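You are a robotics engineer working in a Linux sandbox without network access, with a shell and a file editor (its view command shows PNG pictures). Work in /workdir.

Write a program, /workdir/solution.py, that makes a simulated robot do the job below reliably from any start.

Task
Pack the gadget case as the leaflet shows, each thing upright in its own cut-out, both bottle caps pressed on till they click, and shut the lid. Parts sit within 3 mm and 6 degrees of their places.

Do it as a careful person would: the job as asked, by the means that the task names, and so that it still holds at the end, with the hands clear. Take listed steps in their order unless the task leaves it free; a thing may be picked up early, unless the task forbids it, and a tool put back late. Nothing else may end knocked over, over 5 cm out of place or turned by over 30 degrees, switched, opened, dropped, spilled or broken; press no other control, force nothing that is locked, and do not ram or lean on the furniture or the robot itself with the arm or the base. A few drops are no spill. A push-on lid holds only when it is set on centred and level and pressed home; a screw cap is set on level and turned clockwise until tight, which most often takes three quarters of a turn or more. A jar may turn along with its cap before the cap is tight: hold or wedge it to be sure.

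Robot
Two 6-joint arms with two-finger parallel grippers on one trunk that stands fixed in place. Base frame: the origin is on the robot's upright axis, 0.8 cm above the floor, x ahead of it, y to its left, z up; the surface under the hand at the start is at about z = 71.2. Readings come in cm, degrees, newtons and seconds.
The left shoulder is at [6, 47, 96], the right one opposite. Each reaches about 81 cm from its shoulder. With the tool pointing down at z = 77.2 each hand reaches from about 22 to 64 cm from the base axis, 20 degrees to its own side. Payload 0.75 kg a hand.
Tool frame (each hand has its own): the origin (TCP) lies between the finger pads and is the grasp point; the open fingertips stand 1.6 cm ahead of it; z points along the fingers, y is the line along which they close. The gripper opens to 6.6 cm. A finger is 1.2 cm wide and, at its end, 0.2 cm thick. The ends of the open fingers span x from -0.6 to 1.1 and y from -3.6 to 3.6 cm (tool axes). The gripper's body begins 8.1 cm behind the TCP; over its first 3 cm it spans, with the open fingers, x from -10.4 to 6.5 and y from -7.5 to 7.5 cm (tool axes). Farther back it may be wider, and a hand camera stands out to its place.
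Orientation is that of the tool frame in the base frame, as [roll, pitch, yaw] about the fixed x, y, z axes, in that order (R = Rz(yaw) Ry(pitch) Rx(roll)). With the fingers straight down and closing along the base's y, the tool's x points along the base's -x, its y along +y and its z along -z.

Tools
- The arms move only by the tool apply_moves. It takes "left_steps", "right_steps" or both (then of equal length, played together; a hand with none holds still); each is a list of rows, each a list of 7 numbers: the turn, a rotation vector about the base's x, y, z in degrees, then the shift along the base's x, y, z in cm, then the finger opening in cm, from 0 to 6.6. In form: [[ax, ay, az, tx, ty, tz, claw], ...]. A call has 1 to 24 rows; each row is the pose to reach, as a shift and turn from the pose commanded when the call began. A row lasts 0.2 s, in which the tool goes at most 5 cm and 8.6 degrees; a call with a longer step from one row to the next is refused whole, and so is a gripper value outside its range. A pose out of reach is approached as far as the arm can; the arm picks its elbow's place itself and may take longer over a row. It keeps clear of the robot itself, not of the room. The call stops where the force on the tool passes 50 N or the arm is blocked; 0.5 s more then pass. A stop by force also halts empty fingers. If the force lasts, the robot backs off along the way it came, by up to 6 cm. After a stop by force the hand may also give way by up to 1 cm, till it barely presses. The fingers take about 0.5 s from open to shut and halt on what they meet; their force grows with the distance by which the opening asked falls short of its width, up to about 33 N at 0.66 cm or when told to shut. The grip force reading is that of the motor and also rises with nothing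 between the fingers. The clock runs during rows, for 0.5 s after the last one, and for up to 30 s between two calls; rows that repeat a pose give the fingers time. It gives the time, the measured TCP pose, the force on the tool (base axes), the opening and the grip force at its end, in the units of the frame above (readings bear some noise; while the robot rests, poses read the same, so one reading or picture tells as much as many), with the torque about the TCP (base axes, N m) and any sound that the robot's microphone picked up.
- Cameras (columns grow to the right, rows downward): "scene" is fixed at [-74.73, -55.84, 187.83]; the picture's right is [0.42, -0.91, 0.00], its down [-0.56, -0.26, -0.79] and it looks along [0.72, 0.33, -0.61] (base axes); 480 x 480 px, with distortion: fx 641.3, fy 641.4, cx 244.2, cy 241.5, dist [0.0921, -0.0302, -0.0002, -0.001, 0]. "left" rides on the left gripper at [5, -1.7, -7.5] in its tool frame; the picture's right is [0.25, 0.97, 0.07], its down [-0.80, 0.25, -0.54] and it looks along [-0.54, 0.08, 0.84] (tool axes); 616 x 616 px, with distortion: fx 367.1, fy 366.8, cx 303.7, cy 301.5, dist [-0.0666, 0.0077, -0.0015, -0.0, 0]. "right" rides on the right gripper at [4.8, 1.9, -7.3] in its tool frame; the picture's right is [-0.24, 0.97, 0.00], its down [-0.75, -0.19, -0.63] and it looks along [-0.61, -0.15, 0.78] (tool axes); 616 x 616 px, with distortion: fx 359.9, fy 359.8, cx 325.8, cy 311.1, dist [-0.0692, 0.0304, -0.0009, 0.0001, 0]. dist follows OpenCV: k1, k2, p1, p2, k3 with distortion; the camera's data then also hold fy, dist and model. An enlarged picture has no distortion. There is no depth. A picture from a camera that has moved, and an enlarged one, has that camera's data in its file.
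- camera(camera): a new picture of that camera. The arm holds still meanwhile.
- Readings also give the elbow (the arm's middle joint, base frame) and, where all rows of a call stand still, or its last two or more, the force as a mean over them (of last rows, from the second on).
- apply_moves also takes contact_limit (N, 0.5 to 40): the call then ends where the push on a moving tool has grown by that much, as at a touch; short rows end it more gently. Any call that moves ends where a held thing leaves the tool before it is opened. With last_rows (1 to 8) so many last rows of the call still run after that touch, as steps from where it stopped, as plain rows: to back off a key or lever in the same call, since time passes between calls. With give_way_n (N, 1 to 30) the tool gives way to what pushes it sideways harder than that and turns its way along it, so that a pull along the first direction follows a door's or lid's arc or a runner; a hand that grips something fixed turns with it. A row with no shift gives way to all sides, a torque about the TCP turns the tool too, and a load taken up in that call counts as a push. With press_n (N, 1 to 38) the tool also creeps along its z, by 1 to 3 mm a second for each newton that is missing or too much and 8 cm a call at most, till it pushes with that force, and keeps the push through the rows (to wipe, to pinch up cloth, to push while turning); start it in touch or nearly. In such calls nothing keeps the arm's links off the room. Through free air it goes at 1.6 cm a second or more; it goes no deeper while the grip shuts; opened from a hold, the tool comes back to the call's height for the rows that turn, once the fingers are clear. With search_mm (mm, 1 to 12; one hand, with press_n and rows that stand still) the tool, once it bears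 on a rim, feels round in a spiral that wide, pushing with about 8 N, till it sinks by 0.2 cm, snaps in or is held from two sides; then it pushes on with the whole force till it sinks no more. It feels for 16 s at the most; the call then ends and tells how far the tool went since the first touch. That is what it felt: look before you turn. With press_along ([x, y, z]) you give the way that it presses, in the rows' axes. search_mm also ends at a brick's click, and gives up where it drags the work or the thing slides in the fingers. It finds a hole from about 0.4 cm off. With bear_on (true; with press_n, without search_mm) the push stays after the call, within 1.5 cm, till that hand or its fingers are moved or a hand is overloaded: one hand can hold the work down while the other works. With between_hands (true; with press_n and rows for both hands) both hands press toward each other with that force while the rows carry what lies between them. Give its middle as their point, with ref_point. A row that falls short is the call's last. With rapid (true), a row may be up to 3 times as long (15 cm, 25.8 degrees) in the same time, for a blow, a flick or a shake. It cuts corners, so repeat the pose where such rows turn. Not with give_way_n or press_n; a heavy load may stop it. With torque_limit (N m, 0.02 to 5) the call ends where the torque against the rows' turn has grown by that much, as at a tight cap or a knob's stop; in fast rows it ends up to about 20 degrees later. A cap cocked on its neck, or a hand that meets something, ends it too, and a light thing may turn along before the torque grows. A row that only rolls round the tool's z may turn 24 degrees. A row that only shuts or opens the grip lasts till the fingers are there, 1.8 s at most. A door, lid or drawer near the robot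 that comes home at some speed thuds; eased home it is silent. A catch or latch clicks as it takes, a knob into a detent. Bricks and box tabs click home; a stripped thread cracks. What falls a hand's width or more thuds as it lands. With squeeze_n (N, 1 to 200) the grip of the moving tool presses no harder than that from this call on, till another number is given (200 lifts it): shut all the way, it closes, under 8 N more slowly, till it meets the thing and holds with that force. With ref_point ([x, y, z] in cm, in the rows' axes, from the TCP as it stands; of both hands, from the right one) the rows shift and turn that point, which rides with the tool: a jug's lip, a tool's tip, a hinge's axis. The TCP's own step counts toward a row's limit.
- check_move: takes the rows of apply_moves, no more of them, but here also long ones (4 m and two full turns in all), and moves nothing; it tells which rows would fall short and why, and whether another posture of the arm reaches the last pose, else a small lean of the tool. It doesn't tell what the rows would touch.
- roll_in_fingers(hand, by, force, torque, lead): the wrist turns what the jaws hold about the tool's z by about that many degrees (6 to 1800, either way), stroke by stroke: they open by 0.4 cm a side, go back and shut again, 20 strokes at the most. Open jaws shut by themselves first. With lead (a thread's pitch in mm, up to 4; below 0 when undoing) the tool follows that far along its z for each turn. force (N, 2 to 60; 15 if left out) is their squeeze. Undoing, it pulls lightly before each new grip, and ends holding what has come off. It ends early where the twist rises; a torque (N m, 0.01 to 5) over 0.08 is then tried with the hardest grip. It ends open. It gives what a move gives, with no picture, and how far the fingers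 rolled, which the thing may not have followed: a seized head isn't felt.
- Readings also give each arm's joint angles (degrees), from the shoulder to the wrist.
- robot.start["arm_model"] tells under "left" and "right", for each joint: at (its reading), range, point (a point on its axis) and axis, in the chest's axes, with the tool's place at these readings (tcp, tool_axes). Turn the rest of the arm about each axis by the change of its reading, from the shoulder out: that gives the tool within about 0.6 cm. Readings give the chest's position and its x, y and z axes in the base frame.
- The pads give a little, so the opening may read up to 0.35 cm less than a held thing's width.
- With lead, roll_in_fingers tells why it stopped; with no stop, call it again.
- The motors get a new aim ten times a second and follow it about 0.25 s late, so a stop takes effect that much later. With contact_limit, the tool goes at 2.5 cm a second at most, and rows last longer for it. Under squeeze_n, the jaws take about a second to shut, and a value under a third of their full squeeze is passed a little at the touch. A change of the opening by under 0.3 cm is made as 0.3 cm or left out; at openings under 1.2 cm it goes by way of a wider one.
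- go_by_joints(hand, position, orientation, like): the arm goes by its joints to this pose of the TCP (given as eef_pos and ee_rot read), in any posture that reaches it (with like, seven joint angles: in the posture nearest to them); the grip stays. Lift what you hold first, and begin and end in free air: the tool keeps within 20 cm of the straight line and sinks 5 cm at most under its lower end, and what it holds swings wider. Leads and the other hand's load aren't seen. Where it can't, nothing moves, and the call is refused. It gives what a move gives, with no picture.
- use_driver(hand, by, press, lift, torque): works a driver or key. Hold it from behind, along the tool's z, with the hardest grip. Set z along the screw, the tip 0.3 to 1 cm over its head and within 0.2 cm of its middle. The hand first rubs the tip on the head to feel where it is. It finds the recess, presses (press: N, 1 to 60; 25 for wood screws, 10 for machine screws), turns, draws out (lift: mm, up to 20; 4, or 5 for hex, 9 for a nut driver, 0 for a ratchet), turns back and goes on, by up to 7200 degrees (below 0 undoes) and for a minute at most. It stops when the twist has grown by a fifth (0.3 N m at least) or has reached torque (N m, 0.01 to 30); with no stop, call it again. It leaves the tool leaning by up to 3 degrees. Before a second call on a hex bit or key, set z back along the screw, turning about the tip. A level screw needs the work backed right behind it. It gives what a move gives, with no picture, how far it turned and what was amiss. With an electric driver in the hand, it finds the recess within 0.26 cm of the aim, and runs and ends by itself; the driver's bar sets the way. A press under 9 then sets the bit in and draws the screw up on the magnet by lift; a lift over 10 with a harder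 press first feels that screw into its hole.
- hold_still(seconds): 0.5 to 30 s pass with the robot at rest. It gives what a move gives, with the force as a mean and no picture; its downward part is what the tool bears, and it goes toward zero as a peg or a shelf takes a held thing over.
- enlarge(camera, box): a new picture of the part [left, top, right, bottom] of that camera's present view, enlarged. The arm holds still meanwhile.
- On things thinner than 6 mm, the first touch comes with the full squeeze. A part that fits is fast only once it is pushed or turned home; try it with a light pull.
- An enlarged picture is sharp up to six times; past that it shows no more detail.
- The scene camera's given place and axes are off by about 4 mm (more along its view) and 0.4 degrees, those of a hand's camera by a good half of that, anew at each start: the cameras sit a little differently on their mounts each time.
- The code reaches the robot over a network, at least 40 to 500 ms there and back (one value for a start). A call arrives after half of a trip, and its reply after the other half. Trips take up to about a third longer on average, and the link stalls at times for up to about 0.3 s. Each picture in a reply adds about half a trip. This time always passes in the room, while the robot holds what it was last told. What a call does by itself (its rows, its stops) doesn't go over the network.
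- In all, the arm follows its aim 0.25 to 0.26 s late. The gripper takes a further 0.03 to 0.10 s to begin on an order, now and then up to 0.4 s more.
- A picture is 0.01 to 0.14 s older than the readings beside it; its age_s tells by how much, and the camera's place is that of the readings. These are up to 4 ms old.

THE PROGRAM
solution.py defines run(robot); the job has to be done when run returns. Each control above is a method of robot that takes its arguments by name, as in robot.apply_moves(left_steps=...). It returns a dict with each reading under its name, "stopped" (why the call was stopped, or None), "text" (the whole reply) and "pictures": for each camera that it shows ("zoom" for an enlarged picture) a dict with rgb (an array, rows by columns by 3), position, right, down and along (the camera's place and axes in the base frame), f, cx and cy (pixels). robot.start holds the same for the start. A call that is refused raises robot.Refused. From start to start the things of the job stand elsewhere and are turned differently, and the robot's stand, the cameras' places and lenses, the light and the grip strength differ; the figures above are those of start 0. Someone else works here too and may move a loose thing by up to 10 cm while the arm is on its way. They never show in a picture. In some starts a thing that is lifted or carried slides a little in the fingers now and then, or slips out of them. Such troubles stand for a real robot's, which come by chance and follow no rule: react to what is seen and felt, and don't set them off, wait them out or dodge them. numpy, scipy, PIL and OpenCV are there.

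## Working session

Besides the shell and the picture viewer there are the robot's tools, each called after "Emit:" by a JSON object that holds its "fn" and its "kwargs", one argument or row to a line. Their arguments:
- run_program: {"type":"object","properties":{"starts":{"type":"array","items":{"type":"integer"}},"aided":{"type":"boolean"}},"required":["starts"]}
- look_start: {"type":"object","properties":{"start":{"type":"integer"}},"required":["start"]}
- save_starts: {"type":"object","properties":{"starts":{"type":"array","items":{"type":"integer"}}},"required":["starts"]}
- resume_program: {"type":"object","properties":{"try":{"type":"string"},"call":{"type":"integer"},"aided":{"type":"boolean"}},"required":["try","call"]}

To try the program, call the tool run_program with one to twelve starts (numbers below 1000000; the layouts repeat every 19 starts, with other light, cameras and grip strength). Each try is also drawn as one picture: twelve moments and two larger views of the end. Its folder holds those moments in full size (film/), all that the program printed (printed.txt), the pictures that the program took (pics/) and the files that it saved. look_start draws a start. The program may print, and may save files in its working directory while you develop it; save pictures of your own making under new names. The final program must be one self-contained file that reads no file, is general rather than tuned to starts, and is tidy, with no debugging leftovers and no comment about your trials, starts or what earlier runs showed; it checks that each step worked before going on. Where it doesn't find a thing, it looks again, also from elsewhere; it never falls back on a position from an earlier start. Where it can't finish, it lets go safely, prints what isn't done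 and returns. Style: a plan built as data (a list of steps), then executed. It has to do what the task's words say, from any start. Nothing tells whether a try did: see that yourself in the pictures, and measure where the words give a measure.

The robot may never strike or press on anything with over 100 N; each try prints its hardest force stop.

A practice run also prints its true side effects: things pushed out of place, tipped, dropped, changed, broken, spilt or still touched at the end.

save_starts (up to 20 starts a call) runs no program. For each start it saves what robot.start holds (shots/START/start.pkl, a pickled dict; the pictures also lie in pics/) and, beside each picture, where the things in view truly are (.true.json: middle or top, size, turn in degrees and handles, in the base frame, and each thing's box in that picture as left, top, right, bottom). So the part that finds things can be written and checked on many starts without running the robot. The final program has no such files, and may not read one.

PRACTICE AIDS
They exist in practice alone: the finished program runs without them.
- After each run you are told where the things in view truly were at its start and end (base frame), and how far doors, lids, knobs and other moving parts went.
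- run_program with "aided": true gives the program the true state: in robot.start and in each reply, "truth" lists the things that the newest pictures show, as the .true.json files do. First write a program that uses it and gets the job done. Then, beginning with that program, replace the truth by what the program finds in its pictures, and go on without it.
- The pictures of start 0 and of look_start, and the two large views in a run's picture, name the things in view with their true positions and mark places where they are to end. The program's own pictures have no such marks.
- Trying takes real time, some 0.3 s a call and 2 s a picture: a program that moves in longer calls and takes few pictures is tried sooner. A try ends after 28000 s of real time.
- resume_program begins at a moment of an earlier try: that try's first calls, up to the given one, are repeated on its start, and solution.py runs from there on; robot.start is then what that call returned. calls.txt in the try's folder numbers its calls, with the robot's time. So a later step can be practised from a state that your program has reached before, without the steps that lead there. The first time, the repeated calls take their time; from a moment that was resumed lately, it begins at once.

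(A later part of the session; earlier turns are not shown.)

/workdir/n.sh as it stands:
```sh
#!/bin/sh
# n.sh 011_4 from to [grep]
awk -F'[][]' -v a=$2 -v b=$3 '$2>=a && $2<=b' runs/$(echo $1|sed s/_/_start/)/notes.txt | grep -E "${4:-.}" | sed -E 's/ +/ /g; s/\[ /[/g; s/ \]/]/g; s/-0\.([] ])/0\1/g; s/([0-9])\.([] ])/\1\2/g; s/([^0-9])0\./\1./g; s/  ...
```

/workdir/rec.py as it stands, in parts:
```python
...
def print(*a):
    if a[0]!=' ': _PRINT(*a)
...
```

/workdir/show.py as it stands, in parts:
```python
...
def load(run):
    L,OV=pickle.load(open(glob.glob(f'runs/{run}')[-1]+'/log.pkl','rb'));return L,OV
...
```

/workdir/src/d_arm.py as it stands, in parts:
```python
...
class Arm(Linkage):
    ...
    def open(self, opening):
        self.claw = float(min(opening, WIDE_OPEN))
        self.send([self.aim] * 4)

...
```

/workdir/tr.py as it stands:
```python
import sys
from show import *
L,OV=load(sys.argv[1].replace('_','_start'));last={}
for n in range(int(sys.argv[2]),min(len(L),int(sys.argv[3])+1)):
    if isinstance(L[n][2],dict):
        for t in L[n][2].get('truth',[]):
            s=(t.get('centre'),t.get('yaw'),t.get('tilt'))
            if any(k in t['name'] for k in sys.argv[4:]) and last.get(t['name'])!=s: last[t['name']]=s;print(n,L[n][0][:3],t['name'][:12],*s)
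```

Emit:
{"fn": "run_program", "kwargs": {
  "starts": [41,42,43,44,45,46,47,56],
  "aided": true
}}

```text
start 41: the program ran to its end; ended at 1527 s after 607 calls; force stops 0; side effects: none; picture: runs/027_start41/film.png
truly, at the start (base frame, cm): gadget case middle [41.2, -9.6, 73.9], turned -83.0 degrees; foam insert middle [49.7, -42.0, 73.8], turned 87.0 degrees; mini battery bank middle [35.4, -31.4, 73.0], turned 79.0 degrees; folding charger middle [37.8, 18.2, 73.1], turned 50.0 degrees; fast charger middle [45.7, 33.3, 73.1], turned 13.0 degrees; travel mouse middle [55.6, 30.4, 73.2], turned -42.0 degrees; cologne bottle middle [38.6, -41.8, 75.0], turned 84.0 degrees; lip balm middle [37.2, -46.3, 75.0], turned -46.0 degrees; travel adaptor middle [41.4, 31.1, 74.3], turned -66.0 degrees; mini flashlight middle [56.7, 23.5, 75.1], turned -172.0 degrees; body mist bottle middle [49.5, 21.7, 74.8], turned -59.0 degrees; earbud case middle [54.4, 13.0, 73.0], turned -12.0 degrees; card reader middle [30.4, -36.4, 72.8], turned -142.0 degrees; cable reel middle [41.1, 23.7, 73.0], turned 74.0 degrees; mint tin middle [47.1, 16.0, 72.8], turned -107.0 degrees; cologne cap middle [28.8, -52.9, 72.7], turned -163.0 degrees
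truly, at the end (base frame, cm): gadget case middle [41.2, -9.7, 73.9], turned -83.0 degrees; near headboard cupboard flap middle [52.6, 51.6, 96.9], turned to -0.0 degrees (shut 0.0, open 90.0); pocket zip middle [31.8, -67.7, 81.6], slid to 0.0 (shut 0.0, open 31.0); cream goods tray middle [41.1, -41.5, 72.0], turned -93.0 degrees; mobile phone middle [42.5, -72.5, 80.3], turned -93.0 degrees; beige goods tray middle [48.3, 22.9, 72.0], turned -100.0 degrees; gadget case lid middle [41.1, -9.7, 79.0], turned to -0.0 degrees (shut 0.0, open 105.0)
truly, parts that move: near headboard cupboard flap turns from 0 (shut) to 90 (open) degrees: -0 at the start, -0 to -0 on the way, -0 at the end; pocket zip slides from 0 (shut) to 310 (open) mm: 0 at the start, 0 to 0 on the way, 0 at the end; gadget case lid turns from 0 (shut) to 105 (open) degrees: -0 at the start, -0 to -0 on the way, -0 at the end
539 the case had to be found again
calls 608 pics 161 real 1421 cpu 156 mem 465

start 42: the program ran to its end; ended at 1525 s after 614 calls; force stops 0; side effects: none; picture: runs/027_start42/film.png
truly, at the start (base frame, cm): gadget case middle [47.3, 3.4, 73.7], turned -90.0 degrees; foam insert middle [51.7, -28.4, 73.6], turned 86.0 degrees; mini battery bank middle [37.7, -17.5, 72.8], turned 4.0 degrees; folding charger middle [39.8, 24.3, 72.9], turned -44.0 degrees; fast charger middle [48.3, 44.5, 72.9], turned 28.0 degrees; travel mouse middle [55.2, 41.7, 73.0], turned 143.0 degrees; cologne bottle middle [56.0, 32.4, 74.9], turned 95.0 degrees; lip balm middle [43.9, -32.4, 74.9], turned 98.0 degrees; travel adaptor middle [41.1, -24.2, 74.2], turned 102.0 degrees; mini flashlight middle [41.1, 44.3, 75.0], turned -32.0 degrees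; body mist bottle middle [48.9, 36.5, 74.7], turned 40.0 degrees; earbud case middle [54.4, 24.7, 72.8], turned -140.0 degrees; card reader middle [35.3, -25.4, 72.6], turned -79.0 degrees; cable reel middle [38.0, 36.0, 72.8], turned -118.0 degrees; mint tin middle [45.7, 27.1, 72.6], turned -176.0 degrees; cologne cap middle [33.7, -40.0, 72.5], turned 159.0 degrees
truly, at the end (base frame, cm): gadget case middle [47.2, 3.5, 73.7], turned -90.0 degrees; cologne bottle middle [52.2, 13.5, 75.1], turned -56.0 degrees; lip balm middle [52.3, 8.6, 75.1], turned -79.0 degrees; cologne cap middle [52.2, 13.5, 78.0], turned 158.0 degrees; pocket zip middle [38.1, -54.4, 81.3], slid to 0.0 (shut 0.0, open 31.0); near headboard cupboard flap middle [49.0, 66.2, 96.6], turned to -0.0 degrees (shut 0.0, open 90.0); mobile phone middle [49.1, -58.3, 80.0], turned -89.0 degrees; cream goods tray middle [43.6, -27.9, 71.8], turned -94.0 degrees; beige goods tray middle [48.0, 34.4, 71.8], turned -91.0 degrees; carry handle middle [34.5, -68.0, 73.0], turned to -0.0 degrees (shut 0.0, open 85.0)
truly, parts that move: pocket zip slides from 0 (shut) to 310 (open) mm: 0 at the start, 0 to 0 on the way, 0 at the end; near headboard cupboard flap turns from 0 (shut) to 90 (open) degrees: -0 at the start, -0 to -0 on the way, -0 at the end; carry handle turns from 0 (shut) to 85 (open) degrees: -0 at the start, -0 to -0 on the way, -0 at the end
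241 the case had to be found again | 251 the case had to be found again
calls 615 pics 158 real 1473 cpu 160 mem 436

start 43: the program ran to its end; ended at 463 s after 163 calls; force stops 0; side effects: pack bank was dropped, not set down; picture: runs/027_start43/film.png
truly, at the start (base frame, cm): gadget case middle [46.3, 1.3, 73.6], turned -97.0 degrees; foam insert middle [56.4, -30.8, 73.6], turned 90.0 degrees; mini battery bank middle [40.8, -23.2, 72.8], turned -49.0 degrees; folding charger middle [38.8, 25.5, 72.9], turned -54.0 degrees; fast charger middle [44.8, 44.8, 72.9], turned 129.0 degrees; travel mouse middle [57.3, 42.2, 73.0], turned -166.0 degrees; cologne bottle middle [58.4, 32.1, 74.8], turned 27.0 degrees; lip balm middle [45.7, -36.4, 74.8], turned -55.0 degrees; travel adaptor middle [45.0, -30.1, 74.2], turned 72.0 degrees; mini flashlight middle [36.8, 44.1, 74.9], turned -18.0 degrees; body mist bottle middle [49.4, 31.7, 74.6], turned 48.0 degrees; earbud case middle [55.1, 25.8, 72.8], turned -128.0 degrees; card reader middle [36.7, -29.9, 72.6], turned 51.0 degrees; cable reel middle [38.0, 35.5, 72.7], turned 90.0 degrees; mint tin middle [47.3, 27.3, 72.6], turned -126.0 degrees; cologne cap middle [39.5, -39.6, 72.5], turned 109.0 degrees
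truly, at the end (base frame, cm): gadget case middle [46.3, 1.3, 73.6], turned -97.0 degrees; foam insert middle [56.4, -30.8, 73.6], turned 90.0 degrees; mini battery bank middle [43.3, 10.0, 73.5], turned -97.0 degrees; fast charger middle [44.8, 44.8, 72.9], turned 129.0 degrees; travel mouse middle [57.3, 42.2, 73.0], turned -166.0 degrees; cologne bottle middle [58.4, 32.1, 74.8], turned 27.0 degrees; lip balm middle [45.7, -36.4, 74.8], turned -55.0 degrees; travel adaptor middle [45.0, -30.1, 74.2], turned 72.0 degrees; mini flashlight middle [36.8, 44.1, 74.9], turned -18.0 degrees; body mist bottle middle [49.4, 31.7, 74.6], turned 48.0 degrees; earbud case middle [55.1, 25.8, 72.8], turned -128.0 degrees; card reader middle [36.7, -29.9, 72.6], turned 51.0 degrees; cable reel middle [38.0, 35.5, 72.7], turned 90.0 degrees; mint tin middle [47.3, 27.3, 72.6], turned -126.0 degrees; cologne cap middle [39.5, -39.6, 72.5], turned 109.0 degrees; mist cap middle [36.5, -37.5, 72.5], turned -172.0 degrees
Stopped because something is in the way of the left hand. Not done:
89 the battery bank slipped out of the fingers | 122 no arm can take the battery bank to its place | 122 no arm can take the battery bank to its place | 122 no arm can take the battery bank to its place | 122 no arm can take the battery bank to its place | 122 no arm can take the battery bank to its place | 122 no arm can take the battery bank to its place | 129 something is in the way of the left hand | 138 the fingers did not close on the battery bank | 146 the fingers did not close on the battery bank | 153 something is in the way of the left hand | 160 something is in the way of the left hand | 160 something is in the way of the left hand
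calls 164 pics 51 real 529 cpu 122 mem 502

start 44: the program ran to its end; ended at 1382 s after 582 calls; force stops 0; side effects: none; picture: runs/027_start44/film.png
truly, at the start (base frame, cm): gadget case middle [50.0, 2.8, 75.3], turned -98.0 degrees; foam insert middle [62.1, -28.7, 75.2], turned 91.0 degrees; mini battery bank middle [46.6, -16.6, 74.5], turned -132.0 degrees; folding charger middle [45.1, 24.2, 74.6], turned 90.0 degrees; fast charger middle [57.7, 41.4, 74.6], turned 90.0 degrees; travel mouse middle [66.4, 42.1, 74.7], turned 88.0 degrees; cologne bottle middle [46.2, 40.3, 76.4], turned 140.0 degrees; lip balm middle [52.8, -31.4, 76.4], turned -22.0 degrees; travel adaptor middle [51.5, -22.2, 75.8], turned 51.0 degrees; mini flashlight middle [68.0, 31.4, 76.5], turned -153.0 degrees; body mist bottle middle [55.8, 33.9, 76.3], turned -36.0 degrees; earbud case middle [62.8, 21.6, 74.5], turned 171.0 degrees; card reader middle [43.2, -22.7, 74.3], turned 20.0 degrees; cable reel middle [45.5, 34.7, 74.4], turned 120.0 degrees; mint tin middle [52.2, 23.8, 74.3], turned -86.0 degrees; cologne cap middle [40.8, -35.8, 74.1], turned -72.0 degrees
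truly, at the end (base frame, cm): gadget case middle [50.1, 3.0, 75.3], turned -98.0 degrees; pocket zip middle [40.4, -55.8, 83.0], slid to 0.0 (shut 0.0, open 31.0); mobile phone middle [51.1, -60.5, 81.7], turned -93.0 degrees; near headboard cupboard flap middle [60.4, 63.6, 98.3], turned to -0.0 degrees (shut 0.0, open 90.0); carry handle middle [35.9, -69.0, 74.6], turned to -0.0 degrees (shut 0.0, open 85.0); lens cloth middle [50.7, 77.2, 115.0], its own corners [[42.8, 84.5, 115.3], [43.5, 69.7, 115.0], [58.2, 70.2, 115.3], [57.5, 84.9, 115.0]], 100% lying open; cream goods tray middle [53.4, -27.2, 73.5], turned -94.0 degrees; beige goods tray middle [56.4, 31.8, 73.5], turned -98.0 degrees
truly, parts that move: pocket zip slides from 0 (shut) to 310 (open) mm: 0 at the start, 0 to 0 on the way, 0 at the end; near headboard cupboard flap turns from 0 (shut) to 90 (open) degrees: -0 at the start, -0 to -0 on the way, -0 at the end; carry handle turns from 0 (shut) to 85 (open) degrees: -0 at the start, -0 to -0 on the way, -0 at the end

calls 583 pics 154 real 1325 cpu 145 mem 424

start 45: the program ran to its end; ended at 3598 s after 1065 calls; force stops 0; side effects: none; picture: runs/027_start45/film.png
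truly, at the start (base frame, cm): gadget case middle [45.8, 6.9, 75.2], turned -105.0 degrees; foam insert middle [50.9, -25.4, 75.1], turned 82.0 degrees; mini battery bank middle [39.1, -16.0, 74.3], turned -78.0 degrees; folding charger middle [43.2, 30.4, 74.4], turned 81.0 degrees; fast charger middle [51.0, 45.7, 74.4], turned -19.0 degrees; travel mouse middle [61.0, 42.3, 74.5], turned 104.0 degrees; cologne bottle middle [42.8, -25.9, 76.3], turned 155.0 degrees; lip balm middle [42.0, -30.5, 76.3], turned 149.0 degrees; travel adaptor middle [42.6, 47.0, 75.6], turned 72.0 degrees; mini flashlight middle [59.6, 35.5, 76.4], turned -21.0 degrees; body mist bottle middle [51.8, 36.6, 76.1], turned -75.0 degrees; earbud case middle [58.7, 29.4, 74.3], turned -174.0 degrees; card reader middle [36.6, -25.5, 74.1], turned -47.0 degrees; cable reel middle [45.2, 37.2, 74.2], turned 111.0 degrees; mint tin middle [49.9, 29.8, 74.1], turned -25.0 degrees; cologne cap middle [33.7, -32.8, 74.0], turned -20.0 degrees
truly, at the end (base frame, cm): gadget case middle [45.8, 6.8, 75.2], turned -105.0 degrees; foam insert middle [50.9, -25.4, 75.1], turned 82.0 degrees; mini battery bank middle [44.1, 16.1, 74.5], turned -105.0 degrees; folding charger middle [43.2, 30.4, 74.4], turned 81.0 degrees; fast charger middle [51.0, 45.7, 74.4], turned -19.0 degrees; travel mouse middle [61.0, 42.3, 74.5], turned 104.0 degrees; cologne bottle middle [42.8, -25.9, 76.3], turned 155.0 degrees; lip balm middle [42.0, -30.5, 76.3], turned 149.0 degrees; travel adaptor middle [42.6, 47.0, 75.6], turned 72.0 degrees; mini flashlight middle [59.6, 35.5, 76.4], turned -21.0 degrees; body mist bottle middle [51.8, 36.6, 76.1], turned -75.0 degrees; earbud case middle [58.7, 29.4,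 74.3], turned -174.0 degrees; card reader middle [36.6, -25.5, 74.1], turned -47.0 degrees; cable reel middle [45.2, 37.2, 74.2], turned 111.0 degrees; mint tin middle [49.9, 29.8, 74.1], turned -25.0 degrees; cologne cap middle [33.7, -32.8, 74.0], turned -20.0 degrees
Stopped because the battery bank is not to be found. Not done:
98 the battery bank has slid in the fingers | 102 the battery bank slipped out of the fingers | 185 the battery bank is not to be found | 271 the battery bank is not to be found | 365 the battery bank is not to be found | 463 the battery bank is not to be found | 560 the battery bank is not to be found | 655 the battery bank is not to be found | 761 the battery bank is not to be found | 867 the battery bank is not to be found | 965 the battery bank is not to be found | 1062 the battery bank is not to be found | 1062 the battery bank is not to be found
calls 1066 pics 422 real 3174 cpu 1078 mem 800

start 46: the program ran to its end; ended at 1458 s after 599 calls; force stops 0; side effects: none; picture: runs/027_start46/film.png
truly, at the start (base frame, cm): gadget case middle [51.8, -7.1, 75.0], turned -89.0 degrees; foam insert middle [61.0, -37.7, 74.9], turned 104.0 degrees; mini battery bank middle [45.1, -31.2, 74.2], turned 6.0 degrees; folding charger middle [40.1, 15.9, 74.3], turned 99.0 degrees; fast charger middle [45.8, 31.5, 74.3], turned -42.0 degrees; travel mouse middle [57.0, 34.8, 74.4], turned -123.0 degrees; cologne bottle middle [58.0, 22.0, 76.1], turned 130.0 degrees; lip balm middle [52.3, -42.7, 76.2], turned -41.0 degrees; travel adaptor middle [49.4, -38.1, 75.5], turned -88.0 degrees; mini flashlight middle [39.4, 31.0, 76.3], turned 6.0 degrees; body mist bottle middle [50.7, 23.8, 76.0], turned 9.0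 degrees; earbud case middle [59.2, 14.2, 74.2], turned -68.0 degrees; card reader middle [42.8, -41.2, 74.0], turned -117.0 degrees; cable reel middle [40.4, 21.5, 74.1], turned 38.0 degrees; mint tin middle [50.2, 13.0, 74.0], turned 118.0 degrees; cologne cap middle [45.9, -45.6, 73.9], turned -80.0 degrees
truly, at the end (base frame, cm): gadget case middle [51.6, -7.0, 75.0], turned -89.0 degrees; foam insert middle [47.6, -7.0, 78.1], turned -89.0 degrees; mini battery bank middle [47.6, 1.2, 74.4], turned -89.0 degrees; travel adaptor middle [56.5, -6.7, 75.7], turned -89.0 degrees; mini flashlight middle [56.6, -11.3, 76.4], turned 33.0 degrees; body mist bottle middle [56.7, -16.1, 76.2], turned -89.0 degrees; card reader middle [47.6, -3.4, 77.6], turned -89.0 degrees; cable reel middle [47.7, -11.4, 77.7], turned -94.0 degrees; mint tin middle [47.8, -16.7, 77.6], turned -88.0 degrees; mist cap middle [56.7, -16.1, 78.8], turned -136.0 degrees; near headboard cupboard flap middle [47.1, 54.8, 98.1], turned to -0.0 degrees (shut 0.0, open 90.0); lens cloth middle [34.9, 66.2, 114.8], its own corners [[25.7, 71.8, 115.0], [29.3, 57.5, 114.8], [43.6, 60.8, 115.1], [40.0, 75.0, 114.8]], 100% lying open; phone stand arm middle [50.7, 63.2, 116.5], turned to -0.0 degrees (shut 0.0, open 70.0); folding phone stand middle [50.6, 64.4, 115.4], turned -86.0 degrees; coin middle [33.3, 76.3, 114.8], turned -6.0 degrees; round pocket mirror middle [26.3, 80.9, 115.2], turned -86.0 degrees
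truly, parts that move: near headboard cupboard flap turns from 0 (shut) to 90 (open) degrees: -0 at the start, -0 to -0 on the way, -0 at the end; phone stand arm turns from 0 (shut) to 70 (open) degrees: -0 at the start, -0 to -0 on the way, -0 at the end
110 the battery bank slipped out of the fingers
calls 600 pics 162 real 1400 cpu 171 mem 476

start 47: the program ran to its end; ended at 1327 s after 528 calls; force stops 0; side effects: none; picture: runs/027_start47/film.png
truly, at the start (base frame, cm): gadget case middle [46.5, 5.9, 75.2], turned -77.0 degrees; foam insert middle [63.7, -20.3, 75.1], turned 111.0 degrees; mini battery bank middle [43.7, -16.7, 74.3], turned -75.0 degrees; folding charger middle [34.6, 28.7, 74.4], turned 109.0 degrees; fast charger middle [40.0, 46.1, 74.4], turned 48.0 degrees; travel mouse middle [51.0, 46.5, 74.5], turned -94.0 degrees; cologne bottle middle [52.0, 38.7, 76.3], turned -27.0 degrees; lip balm middle [58.0, -26.0, 76.4], turned 142.0 degrees; travel adaptor middle [34.3, 45.1, 75.7], turned -51.0 degrees; mini flashlight middle [53.7, -25.1, 76.5], turned -98.0 degrees; body mist bottle middle [42.6, 38.7, 76.2], turned -169.0 degrees; earbud case middle [54.0, 27.9, 74.3], turned 1.0 degrees; card reader middle [45.5, -25.0, 74.1], turned 70.0 degrees; cable reel middle [33.9, 35.0, 74.2], turned 149.0 degrees; mint tin middle [45.2, 26.3, 74.1], turned 107.0 degrees; cologne cap middle [50.1, -34.2, 73.9], turned -72.0 degrees
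truly, at the end (base frame, cm): gadget case middle [46.7, 5.7, 75.2], turned -77.0 degrees; near headboard cupboard flap middle [41.2, 69.3, 98.1], turned to -0.0 degrees (shut 0.0, open 90.0); pocket zip middle [51.0, -51.4, 82.8], slid to 0.0 (shut 0.0, open 31.0); beige goods tray middle [43.6, 36.7, 73.2], turned -83.0 degrees; mobile phone middle [62.5, -53.3, 81.4], turned -79.0 degrees; carry handle middle [49.8, -65.3, 74.4], turned to -0.0 degrees (shut 0.0, open 85.0)
truly, parts that move: near headboard cupboard flap turns from 0 (shut) to 90 (open) degrees: -0 at the start, -0 to -0 on the way, -0 at the end; pocket zip slides from 0 (shut) to 310 (open) mm: 0 at the start, 0 to 0 on the way, 0 at the end; carry handle turns from 0 (shut) to 85 (open) degrees: -0 at the start, -0 to -0 on the way, -0 at the end

calls 529 pics 142 real 1271 cpu 136 mem 455

start 56: the program ran to its end; ended at 1568 s after 607 calls; force stops 0; side effects: none; picture: runs/027_start56/film.png
truly, at the start (base frame, cm): gadget case middle [46.4, 12.2, 74.1], turned -62.0 degrees; foam insert middle [62.1, -11.8, 74.1], turned 128.0 degrees; mini battery bank middle [46.3, -10.7, 73.3], turned 26.0 degrees; folding charger middle [33.2, 34.5, 73.4], turned 75.0 degrees; fast charger middle [34.2, 51.4, 73.4], turned -161.0 degrees; travel mouse middle [45.4, 51.4, 73.5], turned 129.0 degrees; cologne bottle middle [50.7, 44.7, 75.2], turned 93.0 degrees; lip balm middle [57.9, -21.7, 75.3], turned 73.0 degrees; travel adaptor middle [25.7, 49.7, 74.6], turned 62.0 degrees; mini flashlight middle [53.4, -13.1, 75.4], turned -83.0 degrees; body mist bottle middle [38.5, 44.7, 75.1], turned 90.0 degrees; earbud case middle [47.9, 37.0, 73.3], turned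 -20.0 degrees; card reader middle [47.3, -19.2, 73.1], turned 123.0 degrees; cable reel middle [29.9, 42.0, 73.2], turned -83.0 degrees; mint tin middle [41.7, 37.0, 73.1], turned -100.0 degrees; cologne cap middle [54.8, -26.2, 73.0], turned -91.0 degrees
truly, at the end (base frame, cm): gadget case middle [46.5, 12.2, 74.1], turned -62.0 degrees; near headboard cupboard flap middle [34.6, 73.8, 97.0], turned to 8.4 degrees (shut 0.0, open 90.0); beige goods tray middle [39.8, 43.2, 72.3], turned -72.0 degrees; pocket zip middle [56.8, -43.2, 81.9], slid to 0.0 (shut 0.0, open 31.0); lens cloth middle [20.2, 85.1, 113.8], its own corners [[10.3, 89.2, 114.1], [16.1, 75.6, 113.8], [29.7, 81.1, 114.1], [24.0, 94.6, 113.8]], 100% lying open; gadget case lid middle [46.4, 12.1, 79.2], turned to -0.0 degrees (shut 0.0, open 105.0); phone stand arm middle [36.4, 84.5, 115.7], turned to -0.0 degrees (shut 0.0, open 70.0)
truly, parts that move: near headboard cupboard flap turns from 0 (shut) to 90 (open) degrees: 8.4 at the start, 8.4 to 8.4 on the way, 8.4 at the end; pocket zip slides from 0 (shut) to 310 (open) mm: 0 at the start, 0 to 0 on the way, 0 at the end; gadget case lid turns from 0 (shut) to 105 (open) degrees: -0 at the start, -0 to -0 on the way, -0 at the end; phone stand arm turns from 0 (shut) to 70 (open) degrees: -0 at the start, -0 to -0 on the way, -0 at the end
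560 something is in the way of the left hand
calls 608 pics 157 real 1481 cpu 154 mem 413
```

```bash
cd /workdir
python verify.py 027_41 027_42 027_44 027_46 027_47 027_56 | cut -c1-200; python tr.py 027_43 60 165 battery; ./n.sh 027_43 78 135 'PUT|PICK|EXAM|TROU|REPLY| gl | pa |grip' | cut -c1-140 | uniq;  rm -f tmp/*.png; python show.py 027_43 84-87 116-128 s=330 c=4
```

```text
027_start41 t 1527 ['mint tin [ 0.  -0.3  0.2] yaw 0.0 tilt 0 @607', 'gold cap [-0.   0.1  0.3] yaw 0.0 tilt 0 @607', 'blue cap unseen'] 375:snap 408:snap 598:click
027_start42 t 1525 ['gold cap [-0.2  0.   0.3] yaw 0.0 tilt 0 @614', 'blue cap unseen'] 372:snap 436:snap 604:click
027_start44 t 1382 ['blue cap unseen'] 343:snap 394:snap 572:click
027_start46 t 1458 ['gold cap [-0.  -0.   0.3] yaw 0.0 tilt 0 @599', 'blue cap unseen'] 392:snap 427:snap 589:click
027_start47 t 1327 ['blue cap unseen'] 313:snap 365:snap 518:click
027_start56 t 1568 all seated 345:snap 398:snap 597:click
60 cam mini battery [40.8, -23.2, 72.8] -49.0 0
66 app mini battery [40.7, -23.0, 72.8] -49.0 0
67 app mini battery [40.6, -23.2, 81.5] -49.0 0
68 app mini battery [41.4, 1.3, 81.6] -22.0 0
70 app mini battery [41.5, 1.3, 74.5] -22.0 1
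72 app mini battery [41.7, 1.4, 74.2] -22.0 1
73 app mini battery [41.6, 1.5, 74.1] -22.0 0
84 app mini battery [41.5, 1.5, 74.1] -22.0 1
85 app mini battery [41.5, 1.7, 81.4] -22.0 1
86 app mini battery [43.3, 9.9, 73.6] -94.0 21
128 app mini battery [43.3, 9.9, 73.6] -95.0 21
136 app mini battery [43.3, 9.8, 73.6] -95.0 21
137 app mini battery [43.3, 9.8, 73.6] -96.0 20
139 app mini battery [43.3, 9.8, 73.6] -97.0 21
145 app mini battery [43.3, 9.8, 73.6] -94.0 19
146 app mini battery [43.3, 10.0, 73.5] -96.0 19
160 app mini battery [43.3, 10.0, 73.5] -97.0 19
[78] pa l [-.07 .05 -.08] [0 -.2 -.3] F [-6 5 -2] w 5.4
[79] pa l [.03 .06 -.03] [0 -.1 0] F [-8 11 1] w 5.4
[81] pa l [-.01 .02 -.03] [.2 .1 0] F [0 0 3] w 5.4
[83] pa l [-.06 .13 -.13] [.3 .2 -.1] F [-3 3 2] w 5.4
[84] grip .0 -> 4.0 30.0
[84] PUT battery bank case [-4.19 8.85 .4] 0 depth 1.18
[85] pa l [-.11 .2 -.34] [.6 .4 .1] F [0 0 -6] w 4.0
[86] REPLY stopped in row 18 (left hand): the held thing left the tool; the commanded pose is now the measured one []
[89] TROUBLE the battery bank slipped out of the fingers
[90] pa l [-.01 .01 .15] [.1 -.2 -.1] F [3 -3 -2] w 6.6
[92] pa l [-.11 -.05 -.02] [0 0 .1] F [-10 10 -2] w 6.6
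[94] pa l [-.02 -.1 .03] [0 .1 .4] F [8 -7 0] w 6.6
[95] EXAMINE battery bank [60.07 17.28 74.74]
[96] pa l [.04 .01 -.05] [-.1 .1 0] F [-9 6 -1] w 6.6
[97] pa l [.03 .15 .12] [.3 -.2 0] F [-9 7 -1] w 6.6
[100] pa l [.09 -.11 .04] [-.1 -.3 .2] F [-3 1 1] w 6.6
[103] pa l [-.08 -.12 .01] [-.2 .2 .2] F [-12 4 -1] w 6.6
[105] EXAMINED False [.38 .42 .45 .44]
[106] pa l [.02 .04 -.07] [.2 .2 .1] F [4 -2 -2] w 6.6
[107] pa l [.08 .08 .02] [-.2 -.2 0] F [8 -14 2] w 6.6
[109] pa l [-.02 .02 .02] [-.1 0 .2] F [9 -10 0] w 6.6
[111] pa l [-.02 -.03 .04] [0 0 0] F [-11 10 -2] w 6.6
[112] EXAMINE battery bank [43.4 9.44 72.63]
[113] pa l [.07 -.09 .08] [.2 -.3 0] F [10 -9 1] w 6.6
[114] pa l [.06 .08 -.03] [.3 -.2 -.1] F [8 -7 -1] w 6.6
[117] pa l [-.08 -.03 .02] [-.1 -.1 .3] F [-8 7 0] w 6.6
[120] pa l [0 -.1 .09] [-.2 -.1 .1] F [8 -7 -1] w 6.6
[122] EXAMINED (array([43.45, 9.37, 72.61]), 21, -4, False) [1.35 3.25 1.76 1.75]
[122] TROUBLE no arm can take the battery bank to its place
[122] PICK battery bank left [43.45 9.37 72.61] w 4.1 tool z [.55 -.34 -.77] x [-.83 -.14 -.53]
[123] pa l [.06 0 .06] [-.1 0 .1] F [6 -6 -3] w 5.3
[124] pa l [.04 -.07 .06] [.1 -.2 -.3] F [6 -5 -4] w 5.3
[126] pa l [.03 -.05 .02] [0 -.1 0] F [0 -2 2] w 5.3
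[128] pa l [.45 -.72 1.6] [-.9 -1.9 -.4] F [-10 9 20] w 5.28
[129] pa l [-.03 -.08 -.01] [.2 -.1 .2] F [3 -4 -6] w 5.3
[129] TROUBLE something is in the way of the left hand
[129] PICK battery bank left [43.36 9.33 72.58] w 4.1 tool z [-.11 -.35 -.93] x [-.99 .11 .08]
[130] pa l [.22 -.03 .19] [.1 -.5 -.4] F [3 -3 -3] w 4.9
[131] pa l [-.05 -.03 .03] [-.1 0 0] F [-6 5 1] w 4.9
[132] pa l [.03 .13 .04] [.2 -.1 .2] F [-6 5 1] w 4.9
[134] pa l [-.04 -.04 .04] [-.1 0 .1] F [2 0 3] w 4.9
```

View /workdir/tmp/a.png

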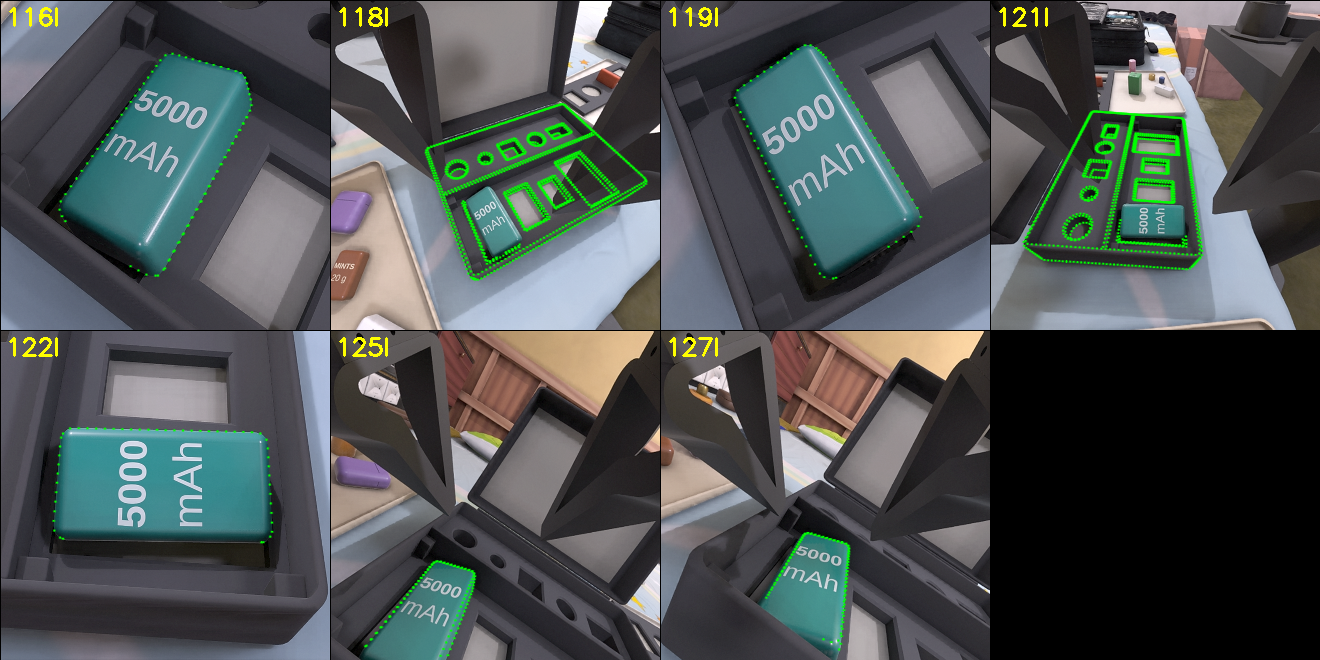

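```bash
cd /workdir && for r in runs/011* runs/021* runs/023* runs/025* runs/027*; do awk -v r=$r '/ PUT /{n++; what=$3} /left the tool/&&/REPLY/{s=s" OUT#"n":"what} /has slid/{s=s" slid#"n":"what} END{if(s)print r,n,s}' $r/notes.txt 2>/dev/null; done | cut -c6-200; python tr.py 027_45 60 110 battery;  python tr.py 027_46 90 150 battery; ./n.sh 027_56 548 575 | grep -v shell | cut -c1-100
```

```text
011_start4 3  OUT#2:battery
021_start20 9  OUT#7:mist OUT#9:mist
023_start28 23  OUT#8:cologne
023_start33 22  slid#13:flashlight
025_start32 22  slid#13:adaptor
025_start34 17  OUT#4:mouse OUT#13:insert
025_start35 29  slid#2:battery slid#25:mint
025_start38 26  slid#18:insert slid#23:card
025_start39 28  slid#25:mint
025_start40 24  slid#4:mouse
027_start43 2  OUT#2:battery
027_start45 3  slid#2:battery OUT#3:battery
027_start46 25  OUT#3:battery
60 cam mini battery [39.1, -16.0, 74.3] -78.0 0
72 app mini battery [39.0, -16.2, 82.9] -78.0 0
73 app mini battery [38.6, -12.7, 82.9] -149.0 1
74 app mini battery [37.6, -8.9, 83.0] 141.0 1
75 app mini battery [36.5, -4.8, 83.0] 70.0 1
76 app mini battery [35.3, -1.1, 82.9] -1.0 0
78 app mini battery [35.2, -1.1, 79.7] 0.0 1
80 app mini battery [35.1, -1.1, 78.8] -1.0 1
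81 app mini battery [35.1, -1.1, 78.7] -1.0 0
93 app mini battery [35.1, -1.1, 83.0] -1.0 0
94 app mini battery [40.6, 7.2, 82.6] -53.0 1
95 app mini battery [44.0, 16.0, 82.7] -105.0 0
96 cam mini battery [44.0, 16.1, 82.7] -105.0 0
97 app mini battery [44.2, 16.3, 76.2] -106.0 1
99 app mini battery [44.1, 16.1, 74.5] -105.0 0
90 app mini battery [45.1, -31.2, 74.2] 6.0 0
106 app mini battery [45.2, -31.2, 74.2] 7.0 0
107 app mini battery [45.6, -32.2, 74.2] 1.0 0
133 app mini battery [45.8, -32.2, 74.2] 1.0 0
134 app mini battery [45.6, -32.2, 83.3] 0.0 0
135 app mini battery [52.9, -22.5, 86.7] -31.0 9
136 app mini battery [47.7, 1.0, 83.1] -89.0 1
138 app mini battery [47.6, 1.0, 76.3] -89.0 0
140 app mini battery [47.7, 1.1, 74.6] -88.0 1
141 app mini battery [47.8, 1.3, 74.4] -89.0 0
[548] pa l [.06 .07 .1] [-.1 -.3 -.2] F [-4 4 -1] w .0
[549] pa l [.07 .06 .06] [.1 0 -.2] F [2 0 3] w .0
[550] lo l [.06 .05 .08] [0 0 -.1] F [1 -1 3] w .0
[551] pa l [-.1 .1 -.02] [.1 .1 .2] F [-1 0 -4] w .0
[552] pa l [.06 .13 -.01] [.2 0 .4] F [0 0 -3] w .0
[553] pa l [.09 .08 -.04] [-.1 -.1 .1] F [1 1 -4] w .0
[555] pa l [.03 -.03 .03] [-.2 -.1 0] F [3 -3 1] w .0
[556] LID 68
[557] pa l [-.06 .06 -.06] [0 0 -.1] F [-8 4 -4] w .0
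[558] pa l [-.09 .02 .01] [.2 .3 0] F [-9 4 -2] w .0
[559] pa l [.29 .19 1.4] [-.6 -1.1 .1] F [2 -1 17] w .0
[560] pa l [-.02 .08 .67] [-.4 -.6 .3] F [-5 5 -4] w .0
[560] TROUBLE something is in the way of the left hand
[561] pa l [.06 .02 .03] [.1 -.1 -.2] F [-1 2 -5] w .0
[562] pa l [0 .14 .12] [.1 -.3 -.1] F [0 1 -4] w .0
[564] pa l [.05 -.03 .11] [-.4 0 .3] F [5 -5 3] w .0
[565] LID 44
[566] pa l [.14 .07 .08] [0 -.3 .1] F [-5 4 -3] w .0
[567] pa l [.1 .07 -.05] [0 -.3 .2] F [-6 6 -1] w .0
[568] pa l [-.03 .13 -.11] [.1 0 0] F [-2 2 0] w .0
[569] lo l [.58 -.28 1.67] [-1 -1.5 1.2] F [-8 6 19] w .0
[570] pa l [-.12 .01 -.04] [.1 .1 -.2] F [0 1 -4] w .0
[571] pa l [.08 .14 .2] [-.2 -.2 .1] F [-2 2 -4] w .0
[573] pa l [.07 -.06 .05] [0 -.2 0] F [6 -4 3] w .0
[574] LID 71
[575] pa l [-.01 .15 -.07] [.3 0 0] F [-8 3 -4] w .0
```

```bash
cd /workdir && for r in runs/025* runs/027*; do echo $r $(awk '/STEP shut_lid/{f=1} f&&/LID|TROUBLE|PRESS|click/{printf "%s%s %s ", $1,$2,$3}' $r/notes.txt); done | cut -c6-260; ./n.sh 027_56 533 548 | grep -v shell | cut -c1-100; python - <<'E'
import pickle
for r,a,b in (('027_start56',530,600),('025_start39',670,725)):
  L,_=pickle.load(open(f'/workdir/runs/{r}/log.pkl','rb'));last=None
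  for n in range(a,b):
    for t in L[n][2].get('truth') or []:
        if 'case lid' in t['name'] and t!=last: last=t;print(n,{k:v for k,v in t.items() if k not in('name','size','box')})
E
rm -f tmp/*.png; python show.py 027_56 543-574 s=280 c=4
```

```text
025_start32 [478]LID 105 [487]LID 70 [494]LID 35 [504]LID 71 [513]LID 1 [513]PRESS lid [531]REPLY None [538]LID 0
025_start34
025_start35 [575]LID 105 [584]LID 70 [589]LID 72 [598]LID 0 [598]PRESS lid [603]REPLY None [610]LID 0
025_start36 [507]LID 105 [516]LID 70 [521]LID 71 [530]LID 0 [530]PRESS lid [536]REPLY None [544]LID 0
025_start37
025_start38 [531]LID 105 [540]LID 70 [546]LID 73 [556]LID 0 [556]PRESS lid [564]REPLY None [572]LID 0
025_start39 [671]LID 105 [680]LID 70 [685]LID 55 [689]TROUBLE something [695]LID 55 [705]LID 1 [705]PRESS lid [722]REPLY None [729]LID 0
025_start40 [541]LID 105 [550]LID 70 [555]LID 51 [566]LID 73 [575]LID 0 [575]PRESS lid [589]REPLY None [597]LID 0
027_start41 [553]LID 104 [562]LID 70 [568]LID 34 [578]LID 72 [589]LID 0 [589]PRESS lid [598]REPLY None [605]LID 0
027_start42 [554]LID 104 [563]LID 70 [568]LID 35 [578]LID 72 [587]LID 0 [587]PRESS lid [604]REPLY None [612]LID 0
027_start43
027_start44 [534]LID 105 [543]LID 70 [549]LID 71 [559]LID 0 [559]PRESS lid [572]REPLY None [580]LID 0
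027_start45
027_start46 [560]LID 104 [569]LID 70 [574]LID 72 [584]LID 0 [584]PRESS lid [589]REPLY None [597]LID 0
027_start47 [488]LID 105 [497]LID 70 [502]LID 70 [511]LID 0 [511]PRESS lid [518]REPLY None [526]LID 0
027_start56 [533]LID 105 [541]LID 70 [546]LID 39 [556]LID 68 [560]TROUBLE something [565]LID 44 [574]LID 71 [583]LID 0 [583]PRESS lid [597]REPLY None [605]LID 0
[533] LID 105
[534] pa l [.07 .06 .07] [.2 -.1 -.1] F [1 0 3] w 2.51
[535] pa l [.03 .1 .06] [.2 -.2 .2] F [1 0 3] w 2.51
[536] lid m.83 s25 [-.07 0 0] [0 0 -.1]
[536] lid m.95 s24 [-.4 -.17 -.21] [.3 -.3 0]
[537] pa l [-.04 .03 .08] [.2 -.3 0] F [-4 3 2] w 2.51
[538] grip .0 -> .37 7.3
[539] pu l [.27 .24 .37] [.3 -.9 .1] F [3 0 4] w .37
[540] grip 2.0 -> 1.98 .1
[541] pa l [.07 .14 .06] [.3 0 0] F [1 1 -4] w 1.98
[541] LID 70
[542] pa l [.01 .05 .5] [-.2 -.3 -.2] F [-3 3 -2] w 1.98
[543] pa l [0 .02 -.06] [.1 .1 .1] F [-8 9 -7] w 1.98
[545] pa l [.06 -.14 .13] [-.2 -.1 0] F [4 -5 3] w 1.98
[546] LID 39
[547] pa l [.09 .09 -.04] [.2 -.2 0] F [-6 5 -3] w .0
[548] pa l [.06 .07 .1] [-.1 -.3 -.2] F [-4 4 -1] w .0
```

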